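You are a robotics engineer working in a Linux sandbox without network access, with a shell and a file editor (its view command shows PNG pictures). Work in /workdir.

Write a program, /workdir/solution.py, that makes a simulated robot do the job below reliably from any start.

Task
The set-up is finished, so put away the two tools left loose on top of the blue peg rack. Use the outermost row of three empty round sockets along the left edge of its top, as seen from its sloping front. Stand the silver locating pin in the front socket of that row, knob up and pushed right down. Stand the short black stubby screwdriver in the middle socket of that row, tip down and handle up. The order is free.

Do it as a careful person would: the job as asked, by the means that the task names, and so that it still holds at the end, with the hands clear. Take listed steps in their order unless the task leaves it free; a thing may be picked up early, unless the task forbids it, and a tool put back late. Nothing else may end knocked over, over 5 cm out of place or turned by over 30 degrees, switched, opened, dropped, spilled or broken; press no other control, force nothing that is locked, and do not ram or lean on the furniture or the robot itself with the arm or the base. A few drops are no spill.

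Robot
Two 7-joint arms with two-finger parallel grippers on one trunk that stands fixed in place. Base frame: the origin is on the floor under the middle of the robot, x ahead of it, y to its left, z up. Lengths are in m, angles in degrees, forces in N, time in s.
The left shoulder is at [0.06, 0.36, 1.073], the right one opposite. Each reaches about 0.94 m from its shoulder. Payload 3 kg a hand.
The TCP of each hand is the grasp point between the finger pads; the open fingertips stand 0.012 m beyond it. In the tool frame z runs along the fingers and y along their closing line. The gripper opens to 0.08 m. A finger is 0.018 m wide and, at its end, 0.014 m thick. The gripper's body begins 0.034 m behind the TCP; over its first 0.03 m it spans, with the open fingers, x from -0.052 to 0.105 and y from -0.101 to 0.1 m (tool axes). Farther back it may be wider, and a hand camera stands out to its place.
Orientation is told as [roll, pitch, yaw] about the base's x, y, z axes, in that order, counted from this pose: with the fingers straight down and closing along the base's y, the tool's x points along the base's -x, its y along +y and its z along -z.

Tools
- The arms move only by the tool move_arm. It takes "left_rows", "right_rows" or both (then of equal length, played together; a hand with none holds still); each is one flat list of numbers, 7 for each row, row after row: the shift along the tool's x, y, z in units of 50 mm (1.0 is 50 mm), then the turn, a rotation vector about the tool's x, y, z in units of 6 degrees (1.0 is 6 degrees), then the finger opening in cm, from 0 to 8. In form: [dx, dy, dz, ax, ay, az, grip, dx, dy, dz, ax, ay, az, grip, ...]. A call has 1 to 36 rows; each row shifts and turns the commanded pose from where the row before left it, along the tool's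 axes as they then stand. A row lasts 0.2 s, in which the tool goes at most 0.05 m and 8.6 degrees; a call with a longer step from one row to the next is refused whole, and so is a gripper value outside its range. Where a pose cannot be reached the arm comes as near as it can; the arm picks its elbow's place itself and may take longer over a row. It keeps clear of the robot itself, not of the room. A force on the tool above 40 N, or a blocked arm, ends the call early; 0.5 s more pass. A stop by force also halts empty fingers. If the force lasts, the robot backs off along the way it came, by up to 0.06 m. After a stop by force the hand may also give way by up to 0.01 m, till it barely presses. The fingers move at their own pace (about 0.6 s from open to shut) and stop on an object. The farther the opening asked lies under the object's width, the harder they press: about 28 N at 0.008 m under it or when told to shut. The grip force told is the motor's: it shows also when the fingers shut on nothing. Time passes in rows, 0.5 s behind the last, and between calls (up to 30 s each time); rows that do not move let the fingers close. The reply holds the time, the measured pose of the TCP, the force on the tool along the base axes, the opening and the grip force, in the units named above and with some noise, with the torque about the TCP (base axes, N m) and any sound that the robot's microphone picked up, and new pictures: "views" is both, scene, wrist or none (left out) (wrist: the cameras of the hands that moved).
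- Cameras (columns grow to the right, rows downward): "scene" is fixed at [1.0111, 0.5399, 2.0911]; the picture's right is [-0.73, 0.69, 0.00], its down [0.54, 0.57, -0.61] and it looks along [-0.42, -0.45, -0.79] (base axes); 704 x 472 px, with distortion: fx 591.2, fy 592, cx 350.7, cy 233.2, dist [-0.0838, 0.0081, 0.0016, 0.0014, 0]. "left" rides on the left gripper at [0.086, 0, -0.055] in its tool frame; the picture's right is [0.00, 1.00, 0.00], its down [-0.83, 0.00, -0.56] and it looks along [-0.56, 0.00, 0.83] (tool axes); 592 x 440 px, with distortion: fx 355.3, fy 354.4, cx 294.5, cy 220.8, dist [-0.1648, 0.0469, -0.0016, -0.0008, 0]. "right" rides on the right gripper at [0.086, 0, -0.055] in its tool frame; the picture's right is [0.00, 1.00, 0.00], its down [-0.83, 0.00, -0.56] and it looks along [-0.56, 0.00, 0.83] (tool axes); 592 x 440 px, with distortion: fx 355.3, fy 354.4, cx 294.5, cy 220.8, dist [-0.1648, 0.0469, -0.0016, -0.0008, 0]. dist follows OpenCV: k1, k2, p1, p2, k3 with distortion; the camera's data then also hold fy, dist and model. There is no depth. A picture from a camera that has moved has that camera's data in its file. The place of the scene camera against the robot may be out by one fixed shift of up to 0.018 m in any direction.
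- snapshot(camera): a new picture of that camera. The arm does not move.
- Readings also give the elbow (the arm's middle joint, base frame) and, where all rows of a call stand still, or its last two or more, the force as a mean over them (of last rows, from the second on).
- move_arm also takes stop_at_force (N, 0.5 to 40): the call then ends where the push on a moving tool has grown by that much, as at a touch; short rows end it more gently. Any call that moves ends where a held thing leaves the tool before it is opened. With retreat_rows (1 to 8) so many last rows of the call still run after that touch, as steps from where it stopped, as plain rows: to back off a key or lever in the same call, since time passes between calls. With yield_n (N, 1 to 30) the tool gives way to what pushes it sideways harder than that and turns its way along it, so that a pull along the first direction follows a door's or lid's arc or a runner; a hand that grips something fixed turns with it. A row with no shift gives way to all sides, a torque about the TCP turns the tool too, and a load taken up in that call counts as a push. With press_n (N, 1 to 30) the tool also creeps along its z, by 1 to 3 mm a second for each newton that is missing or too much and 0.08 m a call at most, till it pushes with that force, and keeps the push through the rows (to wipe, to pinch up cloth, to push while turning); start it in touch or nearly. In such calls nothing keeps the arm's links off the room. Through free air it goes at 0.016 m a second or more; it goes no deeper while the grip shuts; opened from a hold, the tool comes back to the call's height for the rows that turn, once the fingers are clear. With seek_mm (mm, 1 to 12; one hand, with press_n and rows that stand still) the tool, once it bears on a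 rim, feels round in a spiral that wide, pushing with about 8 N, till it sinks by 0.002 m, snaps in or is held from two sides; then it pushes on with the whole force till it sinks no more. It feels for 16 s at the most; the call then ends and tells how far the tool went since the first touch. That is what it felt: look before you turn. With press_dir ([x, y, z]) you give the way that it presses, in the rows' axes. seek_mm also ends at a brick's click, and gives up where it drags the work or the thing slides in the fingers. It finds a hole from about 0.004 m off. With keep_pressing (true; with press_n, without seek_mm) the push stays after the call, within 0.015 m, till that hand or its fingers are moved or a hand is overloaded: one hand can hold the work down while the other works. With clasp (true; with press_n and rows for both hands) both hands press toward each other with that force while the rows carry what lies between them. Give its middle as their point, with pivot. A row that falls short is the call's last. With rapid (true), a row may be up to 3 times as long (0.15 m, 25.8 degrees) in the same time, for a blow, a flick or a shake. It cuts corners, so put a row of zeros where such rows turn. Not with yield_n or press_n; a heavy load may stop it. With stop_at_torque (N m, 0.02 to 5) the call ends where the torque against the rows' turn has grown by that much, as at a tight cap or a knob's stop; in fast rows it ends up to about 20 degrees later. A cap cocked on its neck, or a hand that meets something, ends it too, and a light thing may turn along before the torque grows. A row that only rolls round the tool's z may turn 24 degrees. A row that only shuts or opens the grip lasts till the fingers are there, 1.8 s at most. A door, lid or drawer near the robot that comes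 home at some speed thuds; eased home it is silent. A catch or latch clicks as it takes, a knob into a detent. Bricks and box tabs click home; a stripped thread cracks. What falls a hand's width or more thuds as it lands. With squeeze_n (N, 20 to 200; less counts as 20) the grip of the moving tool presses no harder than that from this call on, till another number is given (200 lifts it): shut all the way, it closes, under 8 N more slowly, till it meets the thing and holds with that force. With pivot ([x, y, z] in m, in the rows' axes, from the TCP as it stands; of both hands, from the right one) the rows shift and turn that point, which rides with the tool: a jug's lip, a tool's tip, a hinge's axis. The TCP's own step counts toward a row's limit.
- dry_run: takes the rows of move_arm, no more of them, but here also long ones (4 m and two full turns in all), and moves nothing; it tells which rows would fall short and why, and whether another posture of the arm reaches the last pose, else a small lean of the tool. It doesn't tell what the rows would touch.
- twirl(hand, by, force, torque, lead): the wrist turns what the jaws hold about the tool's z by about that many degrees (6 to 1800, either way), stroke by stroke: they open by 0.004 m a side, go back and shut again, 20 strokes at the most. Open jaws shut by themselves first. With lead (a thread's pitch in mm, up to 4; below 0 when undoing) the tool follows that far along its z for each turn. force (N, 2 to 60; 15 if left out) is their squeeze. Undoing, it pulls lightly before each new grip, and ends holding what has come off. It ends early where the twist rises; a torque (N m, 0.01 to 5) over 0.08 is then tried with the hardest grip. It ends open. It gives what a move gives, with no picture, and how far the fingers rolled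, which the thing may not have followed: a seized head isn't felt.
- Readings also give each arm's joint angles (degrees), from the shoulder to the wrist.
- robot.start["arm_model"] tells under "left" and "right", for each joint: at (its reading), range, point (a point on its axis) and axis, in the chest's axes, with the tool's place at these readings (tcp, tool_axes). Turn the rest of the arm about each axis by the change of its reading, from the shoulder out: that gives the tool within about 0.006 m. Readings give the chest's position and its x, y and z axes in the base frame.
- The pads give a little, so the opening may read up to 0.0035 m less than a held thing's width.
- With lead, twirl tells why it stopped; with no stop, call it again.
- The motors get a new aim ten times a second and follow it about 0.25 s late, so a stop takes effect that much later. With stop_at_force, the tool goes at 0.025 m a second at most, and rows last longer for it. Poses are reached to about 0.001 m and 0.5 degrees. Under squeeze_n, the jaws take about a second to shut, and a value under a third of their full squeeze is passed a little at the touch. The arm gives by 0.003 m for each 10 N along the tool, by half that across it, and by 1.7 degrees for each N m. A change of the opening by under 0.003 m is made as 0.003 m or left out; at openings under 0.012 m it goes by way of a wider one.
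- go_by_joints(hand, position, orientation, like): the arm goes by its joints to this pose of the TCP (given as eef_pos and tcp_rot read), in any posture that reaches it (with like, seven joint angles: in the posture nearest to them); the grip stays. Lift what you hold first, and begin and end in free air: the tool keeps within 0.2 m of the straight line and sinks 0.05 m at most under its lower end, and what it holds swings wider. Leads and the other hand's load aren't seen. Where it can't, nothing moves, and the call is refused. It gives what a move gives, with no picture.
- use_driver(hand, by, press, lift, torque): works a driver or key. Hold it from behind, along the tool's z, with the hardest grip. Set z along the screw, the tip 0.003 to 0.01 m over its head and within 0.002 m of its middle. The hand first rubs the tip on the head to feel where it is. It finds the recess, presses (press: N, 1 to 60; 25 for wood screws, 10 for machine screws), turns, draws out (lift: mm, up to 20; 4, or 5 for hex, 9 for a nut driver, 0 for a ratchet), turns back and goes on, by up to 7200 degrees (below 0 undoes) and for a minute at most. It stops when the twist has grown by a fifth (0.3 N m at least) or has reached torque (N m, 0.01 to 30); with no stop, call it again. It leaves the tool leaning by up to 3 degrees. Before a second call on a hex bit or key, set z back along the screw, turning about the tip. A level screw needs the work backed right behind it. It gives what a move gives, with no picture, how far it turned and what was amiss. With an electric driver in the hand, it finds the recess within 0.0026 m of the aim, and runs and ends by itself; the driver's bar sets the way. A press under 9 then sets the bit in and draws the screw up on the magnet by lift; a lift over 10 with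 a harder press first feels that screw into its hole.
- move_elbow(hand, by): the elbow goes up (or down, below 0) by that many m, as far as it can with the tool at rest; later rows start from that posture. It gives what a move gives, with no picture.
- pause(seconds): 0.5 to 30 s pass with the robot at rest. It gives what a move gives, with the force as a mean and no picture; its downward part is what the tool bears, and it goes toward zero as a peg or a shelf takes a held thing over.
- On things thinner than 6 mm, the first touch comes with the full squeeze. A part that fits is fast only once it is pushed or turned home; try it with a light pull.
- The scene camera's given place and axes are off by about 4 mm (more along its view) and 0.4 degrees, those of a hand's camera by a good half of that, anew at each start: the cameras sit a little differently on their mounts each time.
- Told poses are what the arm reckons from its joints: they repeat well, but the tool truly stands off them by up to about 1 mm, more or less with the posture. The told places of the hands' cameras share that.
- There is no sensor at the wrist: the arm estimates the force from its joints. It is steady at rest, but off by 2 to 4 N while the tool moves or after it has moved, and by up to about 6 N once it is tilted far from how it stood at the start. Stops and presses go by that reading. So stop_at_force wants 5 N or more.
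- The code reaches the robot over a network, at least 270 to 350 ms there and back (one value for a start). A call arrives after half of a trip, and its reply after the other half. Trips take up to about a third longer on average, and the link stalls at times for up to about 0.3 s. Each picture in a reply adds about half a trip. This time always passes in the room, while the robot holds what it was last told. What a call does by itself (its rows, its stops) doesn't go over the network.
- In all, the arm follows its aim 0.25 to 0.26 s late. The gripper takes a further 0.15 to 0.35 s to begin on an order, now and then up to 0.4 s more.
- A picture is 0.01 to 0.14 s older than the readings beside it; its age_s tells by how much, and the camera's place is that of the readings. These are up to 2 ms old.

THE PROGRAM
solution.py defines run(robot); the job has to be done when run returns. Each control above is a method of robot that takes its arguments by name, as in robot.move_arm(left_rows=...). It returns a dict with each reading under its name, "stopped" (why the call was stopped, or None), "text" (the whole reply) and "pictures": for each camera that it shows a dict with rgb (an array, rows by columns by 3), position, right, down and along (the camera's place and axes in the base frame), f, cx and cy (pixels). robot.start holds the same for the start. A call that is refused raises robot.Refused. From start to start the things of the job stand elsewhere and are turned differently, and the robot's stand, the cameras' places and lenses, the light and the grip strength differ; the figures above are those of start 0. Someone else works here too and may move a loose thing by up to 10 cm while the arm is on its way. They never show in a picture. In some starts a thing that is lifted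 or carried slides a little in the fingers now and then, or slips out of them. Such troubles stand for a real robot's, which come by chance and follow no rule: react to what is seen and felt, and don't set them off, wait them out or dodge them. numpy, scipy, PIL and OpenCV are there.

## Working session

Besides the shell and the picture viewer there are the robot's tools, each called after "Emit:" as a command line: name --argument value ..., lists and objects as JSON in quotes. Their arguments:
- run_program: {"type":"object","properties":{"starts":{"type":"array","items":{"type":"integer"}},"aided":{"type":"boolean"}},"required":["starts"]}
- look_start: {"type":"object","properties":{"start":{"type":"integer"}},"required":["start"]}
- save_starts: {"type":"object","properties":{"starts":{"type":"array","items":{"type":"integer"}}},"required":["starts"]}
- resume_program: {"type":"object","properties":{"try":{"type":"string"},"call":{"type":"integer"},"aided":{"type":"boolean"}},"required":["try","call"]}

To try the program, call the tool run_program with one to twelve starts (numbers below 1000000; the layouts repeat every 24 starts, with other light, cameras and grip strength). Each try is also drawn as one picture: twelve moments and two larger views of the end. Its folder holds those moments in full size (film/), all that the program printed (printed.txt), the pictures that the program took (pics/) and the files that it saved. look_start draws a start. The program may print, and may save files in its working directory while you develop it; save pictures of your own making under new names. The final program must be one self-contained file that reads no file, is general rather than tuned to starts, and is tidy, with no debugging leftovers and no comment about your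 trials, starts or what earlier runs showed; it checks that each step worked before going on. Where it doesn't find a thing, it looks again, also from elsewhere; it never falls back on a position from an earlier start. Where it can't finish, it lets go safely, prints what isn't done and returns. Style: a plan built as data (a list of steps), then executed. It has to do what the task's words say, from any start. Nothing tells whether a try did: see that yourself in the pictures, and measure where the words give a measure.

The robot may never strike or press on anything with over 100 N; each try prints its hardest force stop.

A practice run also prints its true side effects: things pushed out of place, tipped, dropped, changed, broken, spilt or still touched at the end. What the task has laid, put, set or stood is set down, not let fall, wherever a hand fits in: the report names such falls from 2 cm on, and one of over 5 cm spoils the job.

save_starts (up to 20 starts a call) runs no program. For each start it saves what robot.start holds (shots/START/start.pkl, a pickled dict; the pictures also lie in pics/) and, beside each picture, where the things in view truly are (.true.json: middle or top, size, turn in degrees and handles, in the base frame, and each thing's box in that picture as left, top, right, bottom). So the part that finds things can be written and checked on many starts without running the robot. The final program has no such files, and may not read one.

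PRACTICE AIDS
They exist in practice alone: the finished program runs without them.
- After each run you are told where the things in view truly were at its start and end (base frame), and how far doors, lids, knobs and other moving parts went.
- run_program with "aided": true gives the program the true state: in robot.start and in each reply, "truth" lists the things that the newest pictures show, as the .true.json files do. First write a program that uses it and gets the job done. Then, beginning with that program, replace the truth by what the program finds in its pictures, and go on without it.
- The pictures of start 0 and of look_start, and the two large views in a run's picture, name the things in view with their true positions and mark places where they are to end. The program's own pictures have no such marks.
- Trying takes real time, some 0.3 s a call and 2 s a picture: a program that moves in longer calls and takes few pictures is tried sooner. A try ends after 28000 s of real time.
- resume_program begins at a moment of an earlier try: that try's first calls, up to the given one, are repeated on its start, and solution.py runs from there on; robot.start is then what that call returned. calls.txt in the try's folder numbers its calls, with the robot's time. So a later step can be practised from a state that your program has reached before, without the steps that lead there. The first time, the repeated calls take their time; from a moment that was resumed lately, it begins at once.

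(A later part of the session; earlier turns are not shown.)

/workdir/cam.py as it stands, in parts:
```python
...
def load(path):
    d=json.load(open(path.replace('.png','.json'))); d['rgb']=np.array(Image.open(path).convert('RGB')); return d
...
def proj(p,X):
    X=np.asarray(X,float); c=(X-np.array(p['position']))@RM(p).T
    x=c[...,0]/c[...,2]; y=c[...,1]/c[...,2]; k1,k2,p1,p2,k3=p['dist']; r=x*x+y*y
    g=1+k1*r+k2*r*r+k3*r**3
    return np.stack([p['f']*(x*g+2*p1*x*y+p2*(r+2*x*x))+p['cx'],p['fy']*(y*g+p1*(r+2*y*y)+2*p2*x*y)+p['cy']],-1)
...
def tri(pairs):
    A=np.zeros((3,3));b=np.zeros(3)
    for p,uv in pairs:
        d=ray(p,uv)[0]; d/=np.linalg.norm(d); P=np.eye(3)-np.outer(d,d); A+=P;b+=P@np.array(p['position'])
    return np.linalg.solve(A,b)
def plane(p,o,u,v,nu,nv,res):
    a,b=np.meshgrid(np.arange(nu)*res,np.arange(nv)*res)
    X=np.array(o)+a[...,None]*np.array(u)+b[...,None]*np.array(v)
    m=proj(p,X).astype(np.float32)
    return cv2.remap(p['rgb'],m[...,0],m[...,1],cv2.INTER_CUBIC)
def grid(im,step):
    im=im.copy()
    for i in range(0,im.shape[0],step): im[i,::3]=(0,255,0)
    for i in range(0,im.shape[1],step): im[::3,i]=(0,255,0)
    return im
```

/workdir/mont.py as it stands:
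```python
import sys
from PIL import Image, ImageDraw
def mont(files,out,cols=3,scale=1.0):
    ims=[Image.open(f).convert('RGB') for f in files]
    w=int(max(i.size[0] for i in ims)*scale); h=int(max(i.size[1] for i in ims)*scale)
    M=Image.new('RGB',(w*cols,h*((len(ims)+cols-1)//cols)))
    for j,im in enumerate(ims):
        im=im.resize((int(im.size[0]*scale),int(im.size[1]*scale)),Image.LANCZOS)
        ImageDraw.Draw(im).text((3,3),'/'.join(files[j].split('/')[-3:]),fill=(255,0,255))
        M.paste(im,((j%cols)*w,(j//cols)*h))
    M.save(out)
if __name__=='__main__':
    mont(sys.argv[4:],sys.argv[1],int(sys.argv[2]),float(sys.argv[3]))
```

View /workdir/m.png

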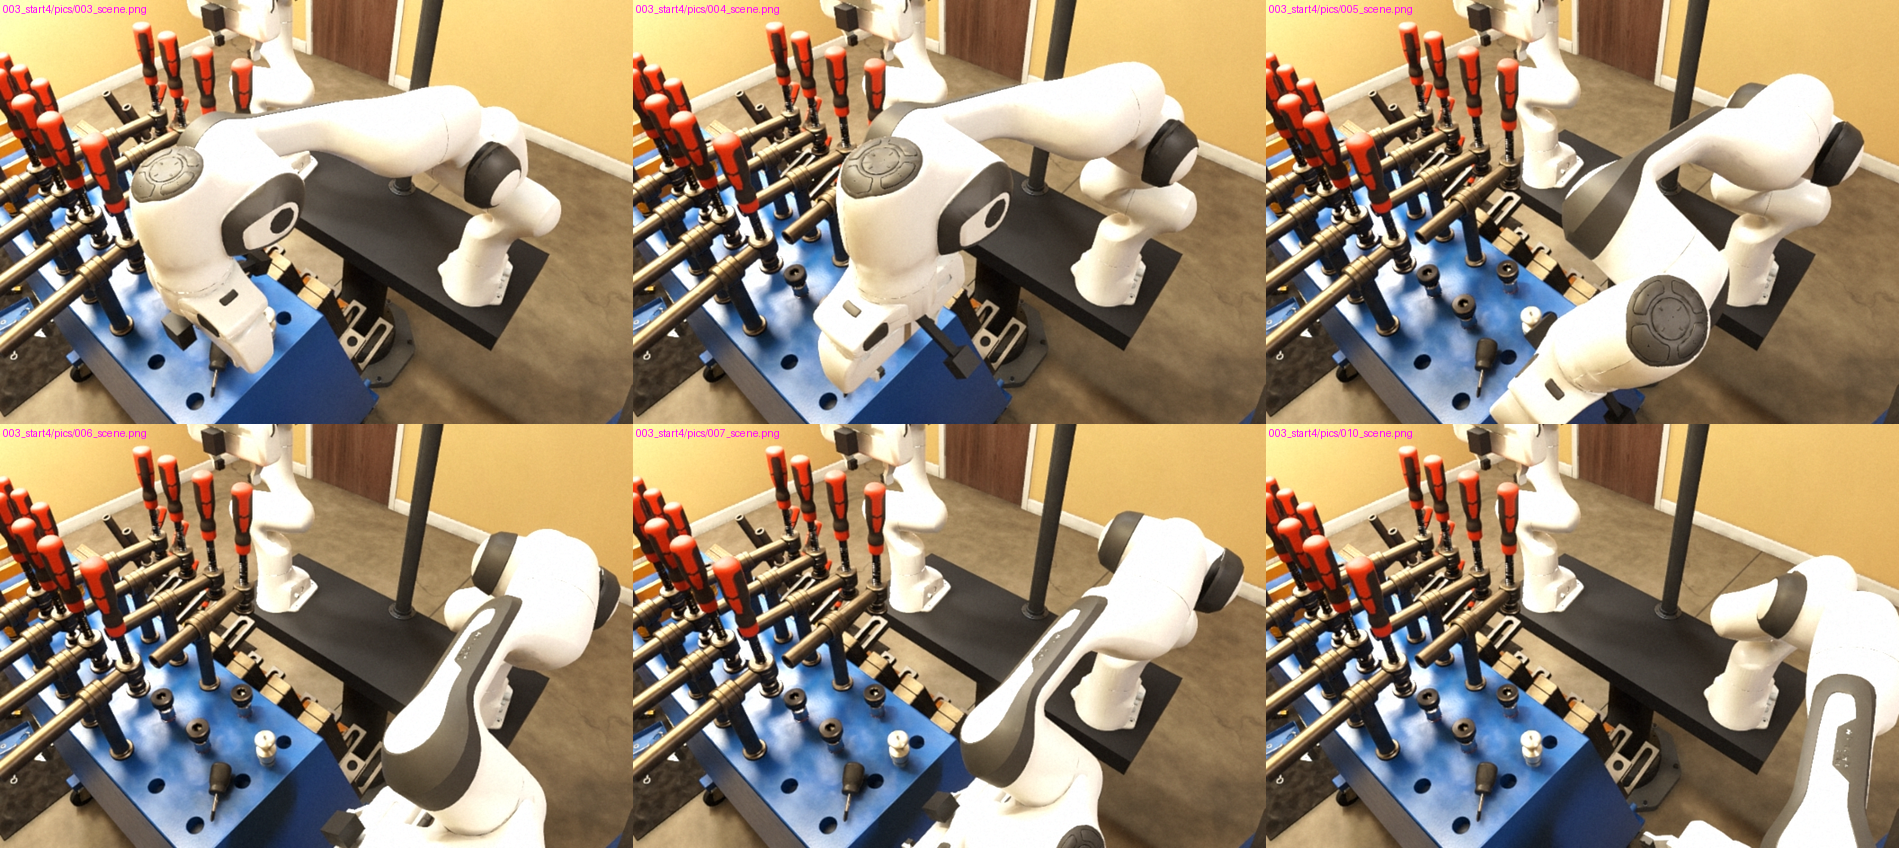

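View /workdir/z.png

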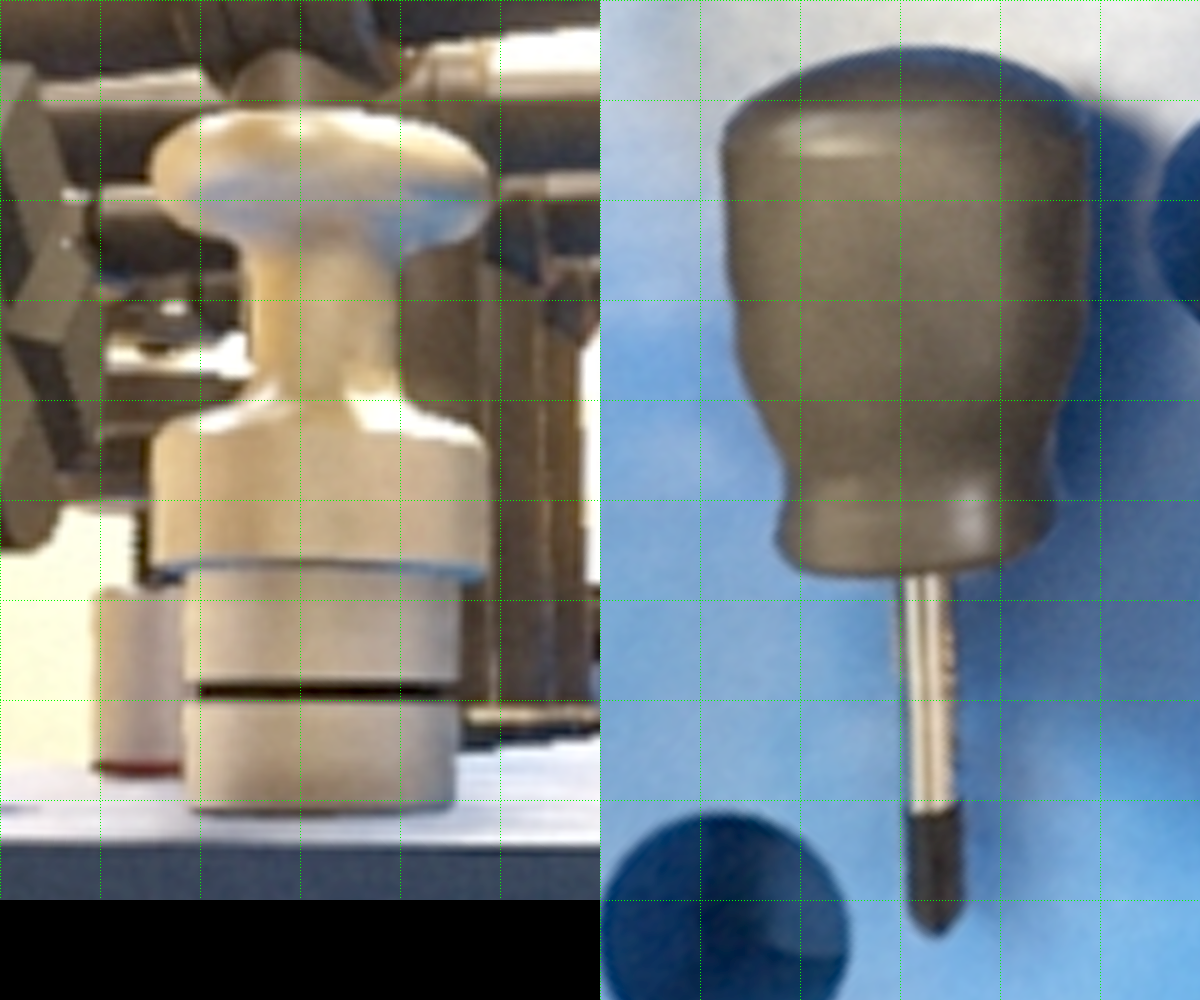

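```bash
cd /workdir; cat > t.py <<'E'
from cam import *
P={i:load(f'runs/003_start4/pics/{i:03d}_left.png') for i in [1,2,3,4,5,6,7,10,11]}
f=np.array([0.601,0.2,1.05])
print('lock',tri([(P[1],(88,328)),(P[4],(551,329)),(P[5],(548,193)),(P[7],(572,168))])-f)
print('cab corner top', tri([(P[11],(1657-1184,1122-880)),(P[10],(1060-592,1185-880))])-f)
g=lambda x:(255*(x/255.)**0.7).astype(np.uint8)
a=grid(plane(P[10],f+[-0.2,-0.2,0.42],[1,0,0],[0,0,-1],1200,900,0.0005),100)
b=grid(plane(P[11],f+[-0.2,-0.2,0.42],[1,0,0],[0,0,-1],1200,900,0.0005),100)
c=grid(plane(P[6],f+[-0.05,-0.1,0.08],[1,0,0],[0,0,-1],1000,450,0.0002),50)
d=grid(plane(P[7],f+[-0.05,-0.1,0.08],[1,0,0],[0,0,-1],1000,450,0.0002),50)
Image.fromarray(g(np.hstack([b,np.vstack([c,d])]))).save('z.png')
for n,uv in dict(handle=[(P[10],(892-592,1205-880)),(P[11],(1486-1184,1150-880))],armend=[(P[10],(1047-592,1087-880)),(P[11],(1645-1184,1020-880))],head=[(P[10],(892-592,1088-880)),(P[11],(1486-1184,1019-880)),(P[5],(897-592,822-440))],arm1end=[(P[10],(873-592,1091-880)),(P[11],(1465-1184,1023-880)),(P[5],(868-592,826-440))],h1=[(P[10],(734-592,1190-880)),(P[11],(1322-1184,1145-880))]).items(): print(n,np.round(tri(uv)-f,3))
E
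python3 t.py
```

```text
lock [ 0.72649427 -0.45245088 -0.24594032]
cab corner top [ 0.38246188 -0.13672278  0.28923414]
handle [ 0.132 -0.197  0.354]
armend [ 0.365 -0.181  0.146]
head [ 0.13  -0.188  0.15 ]
arm1end [ 0.1   -0.188  0.155]
h1 [-0.196 -0.316  0.397]
```

View /workdir/z.png

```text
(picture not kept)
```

```bash
cd /workdir; cat > xlib.py <<'E'
import numpy as np, pickle
from scipy.spatial.transform import Rotation as Rot
R0=np.diag([-1.,1,-1])
def rot_of(rpy): return Rot.from_euler('xyz',rpy,degrees=True).as_matrix()@R0
def frame(z,y):
    z=np.array(z,float);z/=np.linalg.norm(z);y=np.array(y,float);y-=z*(y@z);y/=np.linalg.norm(y);return np.c_[np.cross(y,z),y,z]
class A:
    def __init__(s,robot): s.robot=robot; s.r=robot.start; s.grip=8
    def pose(s): return np.array(s.r['left_eef_pos']),rot_of(s.r['left_tcp_rot'])
    def show(s,tag=''):
        r=s.r; print(tag,r['time_s'],r['left_eef_pos'],r['left_tcp_rot'],r['stopped'],r['left_joint angles'],'F',r['left_ft_force'],'T',r['left_wrist_torque'],'w',r['left_gripper_width'],r['left_gripper_force'])
        x=[l[:250] for l in r['text'].split('\n') if not l.startswith(('left_','right_','chest','time_s','truth','left joints allow'))]
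        if x: print('    ',x)
    def truth(s):
        for t in s.r.get('truth',[]):
            if 'pin' in t['name'] or 'stubby' in t['name']: print('     ',{k:v for k,v in t.items() if k!='box'})
    def go(s,p,R=None,grip=None,views=None,step=0.03,**kw):
        if grip is not None: s.grip=grip
        p0,Ra=s.pose(); R=Ra if R is None else R
        rv=Rot.from_matrix(Ra.T@R).as_rotvec(); d=np.array(p)-p0
        n=int(max(1,np.ceil(np.linalg.norm(d)/step),np.ceil(np.degrees(np.linalg.norm(rv))/7)))
        rows=[]
        for i in range(n):
            Ri=Ra@Rot.from_rotvec(rv*i/n).as_matrix()
            rows+=list(Ri.T@d/n/0.05)+list(np.degrees(rv)/n/6)+[s.grip]
        rows+=[0,0,0,0,0,0,s.grip]*2
        s.r=s.robot.move_arm(left_rows=[float(x) for x in rows],views=views or 'none',**kw)
        s.show(str(np.round(p,4)))
        if views: s.truth()
        return s.r
    def still(s,n=1,grip=None,views=None,**kw):
        if grip is not None: s.grip=grip
        s.r=s.robot.move_arm(left_rows=[0,0,0,0,0,0,s.grip]*n,views=views or 'none',**kw); s.show('still')
        if views: s.truth()
def find(robot,name): return [t for t in robot.start['truth'] if name in t['name']][0]
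E
cat xlib.py - > solution.py <<'E'
def run(robot):
    a=A(robot)
    c=robot.start['pictures']['scene']; al=np.array(c['along']); ri=np.array(c['right']); dn=np.array(c['down'])
    p=np.array(c['position'])+0.42*al+0.07*dn
    print(p)
    a.go([0.55,0.36,1.45],rot_of([0,-30,0]))
    a.go(p,frame(dn,ri),views='both')
    a.go(p,frame(dn,np.cos(.8)*ri+np.sin(.8)*al),views='both')
    a.go(p,frame(dn,al),views='both',grip=4)
    a.go(p,frame(dn,-ri+0.01*al),views='both',grip=0)
    a.go(p,frame(dn-1.2*al,-ri),views='both',grip=8)
E
```

```text
(no output)
```

Emit:
run_program --starts '[4]'

```text
start 4: the program ran to its end; ended at 16 s after 6 calls; force stops 0; side effects: none; picture: runs/004_start4/film.png
truly, at the start (base frame, m): aluminium locating pin middle [0.646, 0.205, 1.084], turned 153.0 degrees; front end socket top [0.601, 0.2, 1.024], turned -90.0 degrees; stubby screwdriver middle [0.744, 0.19, 1.066], turned 38.0 degrees; centre end socket top [0.701, 0.2, 1.024], turned -90.0 degrees; black tube clamp screw middle [0.474, -0.095, 1.334], turned to 0.0 degrees (shut -360.0, open 4860.0); black tube clamp screw middle [0.459, -0.016, 1.33], turned to 0.0 degrees (shut -540.0, open 4680.0); black tube clamp screw middle [0.467, -0.205, 1.331], turned to 0.0 degrees (shut -630.0, open 4590.0); black tube clamp head middle [0.478, -0.098, 1.197], turned to -0.0 degrees (shut -169.0, open 171.0); black tube clamp head middle [0.467, -0.023, 1.194], turned to -0.0 degrees (shut -166.0, open 174.0); black tube clamp screw middle [0.468, -0.291, 1.329], turned to 0.0 degrees (shut -810.0, open 4410.0); black tube clamp head middle [0.472, -0.204, 1.196], turned to 0.0 degrees (shut -170.0, open 170.0); black tube clamp pad middle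 [0.48, -0.099, 1.158], slid to 0.0 (shut -0.005, open 0.054); black tube clamp pad middle [0.47, -0.025, 1.154], slid to 0.0 (shut -0.007, open 0.053); black tube clamp pad middle [0.474, -0.204, 1.155], slid to 0.0 (shut -0.008, open 0.052); black tube clamp arm middle [0.607, -0.1, 1.201], slid to 0.0 (shut -0.073, open 0.097); black tube clamp arm middle [0.594, -0.001, 1.201], slid to 0.0 (shut -0.083, open 0.087)
truly, at the end (base frame, m): aluminium locating pin middle [0.646, 0.205, 1.084], turned 153.0 degrees; front end socket top [0.601, 0.2, 1.024], turned -90.0 degrees; stubby screwdriver middle [0.744, 0.19, 1.066], turned 38.0 degrees; centre end socket top [0.701, 0.2, 1.024], turned -90.0 degrees; black tube clamp screw middle [0.474, -0.095, 1.334], turned to 0.0 degrees (shut -360.0, open 4860.0); black tube clamp screw middle [0.459, -0.016, 1.33], turned to 0.0 degrees (shut -540.0, open 4680.0); black tube clamp screw middle [0.467, -0.205, 1.331], turned to 0.0 degrees (shut -630.0, open 4590.0); black tube clamp head middle [0.478, -0.098, 1.197], turned to -0.0 degrees (shut -169.0, open 171.0); black tube clamp head middle [0.467, -0.023, 1.194], turned to -0.0 degrees (shut -166.0, open 174.0); black tube clamp screw middle [0.468, -0.291, 1.329], turned to 0.0 degrees (shut -810.0, open 4410.0); black tube clamp head middle [0.472, -0.204, 1.196], turned to 0.0 degrees (shut -170.0, open 170.0); black tube clamp pad middle [0.48, -0.099, 1.158], slid to 0.0 (shut -0.005, open 0.054); black tube clamp pad middle [0.47, -0.025, 1.154], slid to 0.0 (shut -0.007, open 0.053); black tube clamp pad middle [0.474, -0.204, 1.155], slid to 0.0 (shut -0.008, open 0.052); black tube clamp arm middle [0.607, -0.1, 1.201], slid to 0.0 (shut -0.073,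 open 0.097); black tube clamp arm middle [0.594, -0.001, 1.201], slid to 0.0 (shut -0.083, open 0.087)
truly, parts that move: black tube clamp screw turns from -360 (shut) to 4860 (open) degrees: 0 at the start, 0 to 0 on the way, 0 at the end; black tube clamp screw turns from -540 (shut) to 4680 (open) degrees: 0 at the start, 0 to 0 on the way, 0 at the end; black tube clamp screw turns from -630 (shut) to 4590 (open) degrees: 0 at the start, 0 to 0 on the way, 0 at the end; black tube clamp head turns from -169 (shut) to 171 (open) degrees: -0 at the start, -0 to -0 on the way, -0 at the end; black tube clamp head turns from -166 (shut) to 174 (open) degrees: -0 at the start, -0 to -0 on the way, -0 at the end; black tube clamp screw turns from -810 (shut) to 4410 (open) degrees: 0 at the start, 0 to 0 on the way, 0 at the end; black tube clamp head turns from -170 (shut) to 170 (open) degrees: 0 at the start, 0 to 0 on the way, 0 at the end; black tube clamp pad slides from -5 (shut) to 54 (open) mm: 0 at the start, 0 to 0 on the way, 0 at the end
[0.727158 0.370224 1.419705]
[0.55 0.36 1.45] 2.5 [0.5506, 0.3601, 1.4498] [0.1, -30.0, 0.0] None [1.2, -20.7, -0.9, 94.4, -0.6, 76.3, 0.3] F [0.5, -2.0, -1.4] T [0.13, -0.02, 0.05] w 0.0799 0.1
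[0.7272 0.3702 1.4197] 5.2 [0.7261, 0.3707, 1.42] [0.0, -43.3, 40.6] None [-1.3, 8.4, 9.5, 70.1, -33.9, 72.6, 50.1] F [-0.4, 0.0, -0.7] T [-0.06, -0.06, -0.03] w 0.0799 0.1
[0.7272 0.3702 1.4197] 8.1 [0.7279, 0.3698, 1.4188] [-34.1, -28.6, 95.3] None [0.7, 8.6, 7.2, 70.0, -33.6, 72.3, 95.9] F [0.1, -0.9, -1.7] T [0.09, 0.04, 0.13] w 0.0799 0.0
[0.7272 0.3702 1.4197] 11.7 [0.727, 0.3706, 1.4195] [-42.9, 0.3, 130.6] None [67.3, 31.3, -90.4, 70.9, 13.1, 68.1, 118.8] F [0.8, -1.6, 0.3] T [-0.11, 0.21, 0.1] w 0.04 0.0
[0.7272 0.3702 1.4197] 13.9 [0.7272, 0.3697, 1.4198] [-41.3, 14.3, 146.1] None [42.8, 75.1, -140.1, 66.6, 86.9, 98.7, 118.8] F [1.2, -2.3, 0.0] T [0.09, 0.07, 0.23] w 0.0 22.0
     ['left hand out of reach, approached as far as the arm can: row 4 (row 4: joint 7 at its end (1 is at the shoulder); short by 0.0 m and 6.0 degrees)']
[0.7272 0.3702 1.4197] 15.8 [0.727, 0.3702, 1.4199] [-41.1, 14.6, 146.1] None [41.7, 76.1, -141.8, 66.8, 89.3, 100.0, 118.9] F [0.5, -2.9, -0.1] T [0.2, 0.09, 0.28] w 0.0799 0.1
     ['left hand out of reach, approached as far as the arm can: row 1 (row 1: joint 7 at its end (1 is at the shoulder); short by 0.0 m and 7.0 degrees)']
```

```bash
cd /workdir; cat > t.py <<'E'
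from cam import *
from xlib import *
R=lambda i:load(f'runs/004_start4/pics/{i:03d}_scene.png')
poses={2:([0.7261, 0.3707, 1.42],[0.0, -43.3, 40.6]),3:([0.7279, 0.3698, 1.4188],[-34.1, -28.6, 95.3]),4:([0.727, 0.3706, 1.4195],[-42.9, 0.3, 130.6])}
out=[]
for i,ax in [(2,1),(4,0)]:
    p,r=poses[i]; M=rot_of(r); P=R(i)
    u=M[:,ax]; 
    if u@np.array(P['right'])<0: u=-u; print('flip',i)
    out.append(grid(plane(P,np.array(p)-0.14*u-0.16*M[:,2],u,M[:,2],930,630,0.02/66.667),67))
a=np.hstack(out)
Image.fromarray((255*(a/255.)**1.6).astype(np.uint8)).save('z.png')
for i in (2,3,4): print(proj(R(i),poses[i][0]))
E
python3 t.py; python3 mont.py m.png 3 0.9 runs/004_start4/pics/00[2-4]_scene.png runs/004_start4/pics/00[3-5]_left.png
```

```text
flip 4
[352.00880656 318.34067166]
[349.74060392 320.00992579]
[351.20002362 319.32499902]
```

View /workdir/z.png

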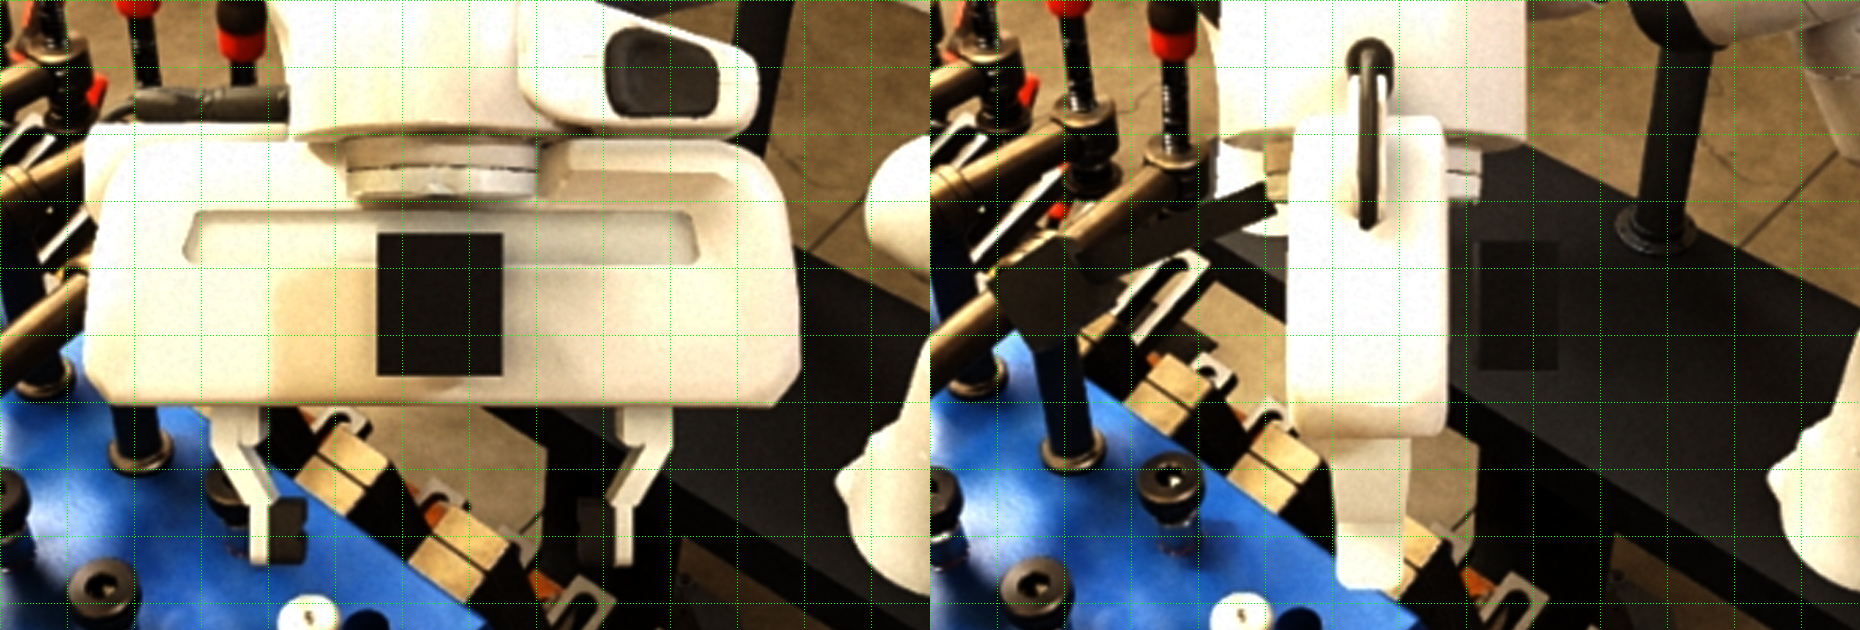

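View /workdir/m.png

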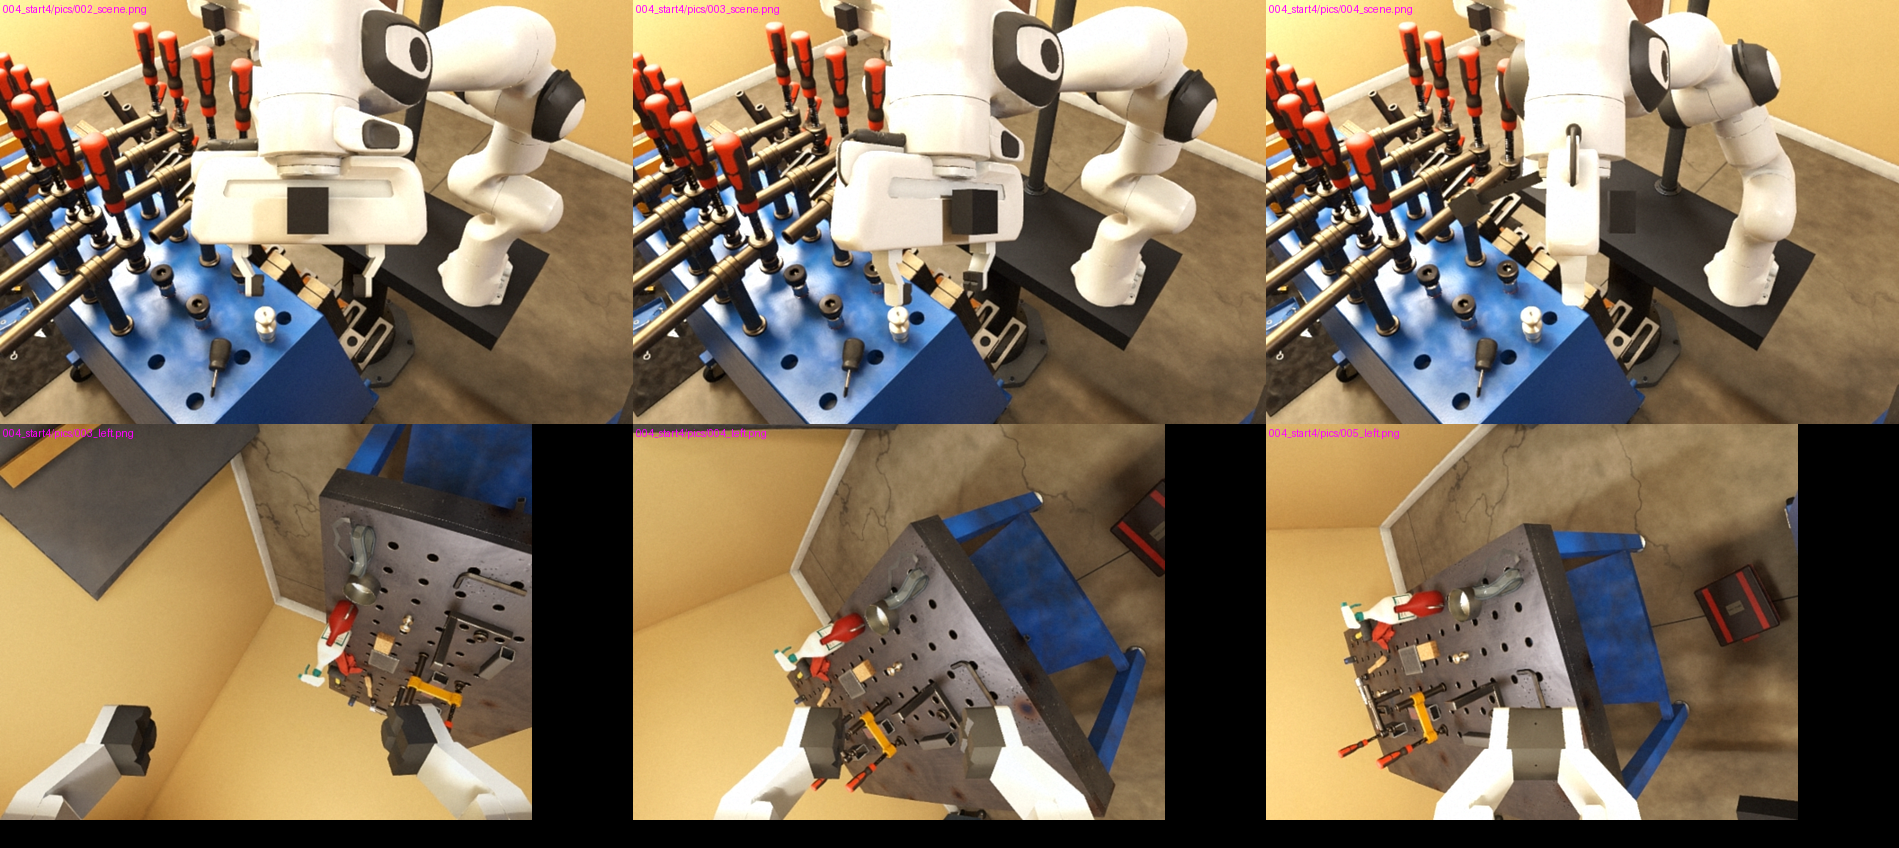

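```bash
cd /workdir
cat xlib.py - > solution.py <<'E'
def run(robot):
    a=A(robot)
    f=np.array(find(robot,'front end')['top']); f[2]=1.05
    pin=np.array(find(robot,'pin')['centre']); pin[2]=1.05
    R=rot_of([0,0,-90])
    a.go(pin+[0,0.003,0.12],R,grip=6,views='wrist')
    a.go(pin+[0,0.003,0.036],R,step=0.015,views='wrist')
    a.still(1,grip=0,views='wrist')
    a.go(pin+[0,0.003,0.046],R,step=0.015,views='wrist')
    a.go(f+[0,0.003,0.046],R,step=0.015,views='wrist')
    a.go(f+[0.0,0.003,0.010],R,step=0.003,views='wrist',stop_at_force=8)
    a.still(5,views='wrist',press_n=15,seek_mm=5)
    a.still(1,grip=6,views='wrist')
    a.go(f+[0,0.003,0.12],R,views='both')
    sd=find(robot,'stubby'); d=np.array([np.cos(np.radians(sd['yaw'])),np.sin(np.radians(sd['yaw'])),0]); h=np.array(sd['handles'][0])
    th=np.radians(30); z=np.sin(th)*d+[0,0,-np.cos(th)]; y=np.array([d[1],-d[0],0]); R=frame(z,y); print(R)
    a.go(h-0.08*z+[0,0,0.02],R,views='wrist')
    a.go(h-0.05*z,R)
    a.go(h+[0,0,0.003],R,step=0.01,views='wrist',stop_at_force=10)
    a.still(1,grip=0,views='wrist')
    a.go(h+[0,0,0.08],R,views='wrist')
    th=np.radians(60); z=np.array([0,-np.sin(th),-np.cos(th)]); R=frame(z,[1,0,0]); print(R)
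    a.go(f+[0.1,0,0.10],R,views='both')
    a.go(f+[0.1,0,0.02],R,step=0.005,views='both',stop_at_force=8)
    a.still(1,grip=6,views='both')
    p,_=a.pose()
    a.go(p-0.05*z,R,views='both')
    a.go(f+[0.1,0.05,0.15],rot_of([0,0,-90]),views='both')
E
```

```text
(no output)
```

Emit:
run_program --starts '[4]' --aided true

```text
start 4: the program ran to its end; ended at 51 s after 19 calls; force stops 0; side effects: stubby screwdriver on the floor; picture: runs/005_start4/film.png
truly, at the start (base frame, m): aluminium locating pin middle [0.646, 0.205, 1.084], turned 153.0 degrees; front end socket top [0.601, 0.2, 1.024], turned -90.0 degrees; stubby screwdriver middle [0.744, 0.19, 1.066], turned 38.0 degrees; centre end socket top [0.701, 0.2, 1.024], turned -90.0 degrees; black tube clamp screw middle [0.474, -0.095, 1.334], turned to 0.0 degrees (shut -360.0, open 4860.0); black tube clamp screw middle [0.459, -0.016, 1.33], turned to 0.0 degrees (shut -540.0, open 4680.0); black tube clamp screw middle [0.467, -0.205, 1.331], turned to 0.0 degrees (shut -630.0, open 4590.0); black tube clamp head middle [0.478, -0.098, 1.197], turned to -0.0 degrees (shut -169.0, open 171.0); black tube clamp head middle [0.467, -0.023, 1.194], turned to -0.0 degrees (shut -166.0, open 174.0); black tube clamp screw middle [0.468, -0.291, 1.329], turned to 0.0 degrees (shut -810.0, open 4410.0); black tube clamp head middle [0.472, -0.204, 1.196], turned to 0.0 degrees (shut -170.0, open 170.0); black tube clamp pad middle [0.48, -0.099, 1.158], slid to 0.0 (shut -0.005, open 0.054); black tube clamp pad middle [0.47, -0.025, 1.154], slid to 0.0 (shut -0.007, open 0.053); black tube clamp pad middle [0.474, -0.204, 1.155], slid to 0.0 (shut -0.008, open 0.052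); black tube clamp arm middle [0.607, -0.1, 1.201], slid to 0.0 (shut -0.073, open 0.097); black tube clamp arm middle [0.594, -0.001, 1.201], slid to 0.0 (shut -0.083, open 0.087)
truly, at the end (base frame, m): aluminium locating pin middle [0.601, 0.2, 1.077], turned 153.0 degrees; front end socket top [0.601, 0.2, 1.024], turned -90.0 degrees; stubby screwdriver middle [0.607, 0.32, 0.016], turned -148.0 degrees; centre end socket top [0.701, 0.2, 1.024], turned -90.0 degrees; black tube clamp screw middle [0.474, -0.095, 1.334], turned to 0.0 degrees (shut -360.0, open 4860.0); black tube clamp screw middle [0.459, -0.016, 1.33], turned to 0.0 degrees (shut -540.0, open 4680.0); black tube clamp screw middle [0.467, -0.205, 1.331], turned to 0.0 degrees (shut -630.0, open 4590.0); locking bolt head middle [0.701, 0.1, 1.097], turned to -0.0 degrees (shut 0.0, open 360.0); locking bolt head middle [0.601, 0.1, 1.097], turned to -0.0 degrees (shut 0.0, open 360.0); locking bolt middle [0.701, 0.1, 1.051], turned -60.0 degrees; black tube clamp head middle [0.478, -0.098, 1.197], turned to -0.0 degrees (shut -169.0, open 171.0); black tube clamp head middle [0.467, -0.023, 1.194], turned to -0.0 degrees (shut -166.0, open 174.0); black tube clamp screw middle [0.468, -0.291, 1.329], turned to 0.0 degrees (shut -810.0, open 4410.0); locking bolt middle [0.601, 0.1, 1.051], turned -60.0 degrees; black tube clamp head middle [0.472, -0.204, 1.196], turned to 0.0 degrees (shut -170.0, open 170.0); black tube clamp pad middle [0.48, -0.099, 1.158], slid to 0.0 (shut -0.005, open 0.054)
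truly, parts that move: black tube clamp screw turns from -360 (shut) to 4860 (open) degrees: 0 at the start, 0 to 0 on the way, 0 at the end; black tube clamp screw turns from -540 (shut) to 4680 (open) degrees: 0 at the start, 0 to 0 on the way, 0 at the end; black tube clamp screw turns from -630 (shut) to 4590 (open) degrees: 0 at the start, 0 to 0 on the way, 0 at the end; black tube clamp head turns from -169 (shut) to 171 (open) degrees: -0 at the start, -0 to -0 on the way, -0 at the end; black tube clamp head turns from -166 (shut) to 174 (open) degrees: -0 at the start, -0 to -0 on the way, -0 at the end; black tube clamp screw turns from -810 (shut) to 4410 (open) degrees: 0 at the start, 0 to 0 on the way, 0 at the end; black tube clamp head turns from -170 (shut) to 170 (open) degrees: 0 at the start, 0 to 0 on the way, 0 at the end; black tube clamp pad slides from -5 (shut) to 54 (open) mm: 0 at the start, 0 to 0 on the way, 0 at the end
.171], 'handles': [[0.701, 0.196, 1.149]]}
[0.701 0.2   1.07 ] 43.1 [0.701, 0.1999, 1.098] [0.3, -59.9, -90.2] stopped in row 13 (left hand): the force on the tool changed by as much as was asked; the commanded pose now lies on the row's line, as far along as the tool got [-9.6, 19.8, 11.2, 99.0, 59.9, 73.7, -114.0] F [1.6, -3.3, 0.1] T [-0.01, -0.44, -0.17] w 0.0353 28.1
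     ["stopped in row 13 (left hand): the force on the tool changed by as much as was asked; the commanded pose now lies on the row's line, as far along as the tool got"]
      {'name': 'aluminium locating pin', 'centre': [0.601, 0.2, 1.077], 'size': [0.033, 0.033, 0.068], 'yaw': 153.0, 'tilt': 1, 'foot_top_z': [1.042, 1.111]}
      {'name': 'stubby screwdriver', 'centre': [0.702, 0.197, 1.071], 'size': [0.095, 0.036, 0.033], 'yaw': 8.0, 'tilt': 90, 'foot_top_z': [1.024, 1.119], 'handles': [[0.701, 0.196, 1.097]]}
still 44.9 [0.7009, 0.2004, 1.0983] [0.3, -59.9, -90.2] None [-9.6, 19.8, 11.2, 99.0, 59.9, 73.7, -114.0] F [1.6, -1.8, 1.7] T [0.08, -0.37, -0.17] w 0.0603 0.0
      {'name': 'aluminium locating pin', 'centre': [0.601, 0.2, 1.077], 'size': [0.033, 0.033, 0.068], 'yaw': 153.0, 'tilt': 1, 'foot_top_z': [1.042, 1.111]}
      {'name': 'stubby screwdriver', 'centre': [0.697, 0.211, 1.065], 'size': [0.095, 0.036, 0.033], 'yaw': -76.0, 'tilt': 110, 'foot_top_z': [1.014, 1.117], 'handles': [[0.695, 0.219, 1.09]]}
[0.7009 0.2437 1.1233] 46.8 [0.7013, 0.2431, 1.1228] [-0.5, -60.2, -89.6] None [-12.7, 19.1, 9.5, 96.5, 58.4, 79.6, -113.0] F [0.1, -3.3, 0.0] T [-0.05, -0.43, 0.01] w 0.0603 0.0
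     ['heard: thud']
      {'name': 'aluminium locating pin', 'centre': [0.601, 0.2, 1.077], 'size': [0.033, 0.033, 0.068], 'yaw': 153.0, 'tilt': 1, 'foot_top_z': [1.042, 1.111]}
      {'name': 'stubby screwdriver', 'centre': [0.684, 0.349, 0.174], 'size': [0.095, 0.036, 0.033], 'yaw': -6.0, 'tilt': 103, 'foot_top_z': [0.123, 0.226], 'handles': [[0.667, 0.35, 0.195]]}
[0.701 0.25  1.2  ] 50.1 [0.7002, 0.2496, 1.2006] [-0.1, 0.3, -89.7] None [5.7, 17.6, 5.2, 76.1, -1.8, 86.6, -78.9] F [1.3, -2.5, -0.8] T [0.14, 0.08, -0.08] w 0.0603 0.2
     ['heard: thud']
      {'name': 'aluminium locating pin', 'centre': [0.601, 0.2, 1.077], 'size': [0.033, 0.033, 0.068], 'yaw': 153.0, 'tilt': 1, 'foot_top_z': [1.042, 1.111]}
      {'name': 'stubby screwdriver', 'centre': [0.607, 0.32, 0.016], 'size': [0.095, 0.036, 0.033], 'yaw': -148.0, 'tilt': 64, 'foot_top_z': [-0.01, 0.043], 'handles': [[0.629, 0.334, 0.018]]}
```

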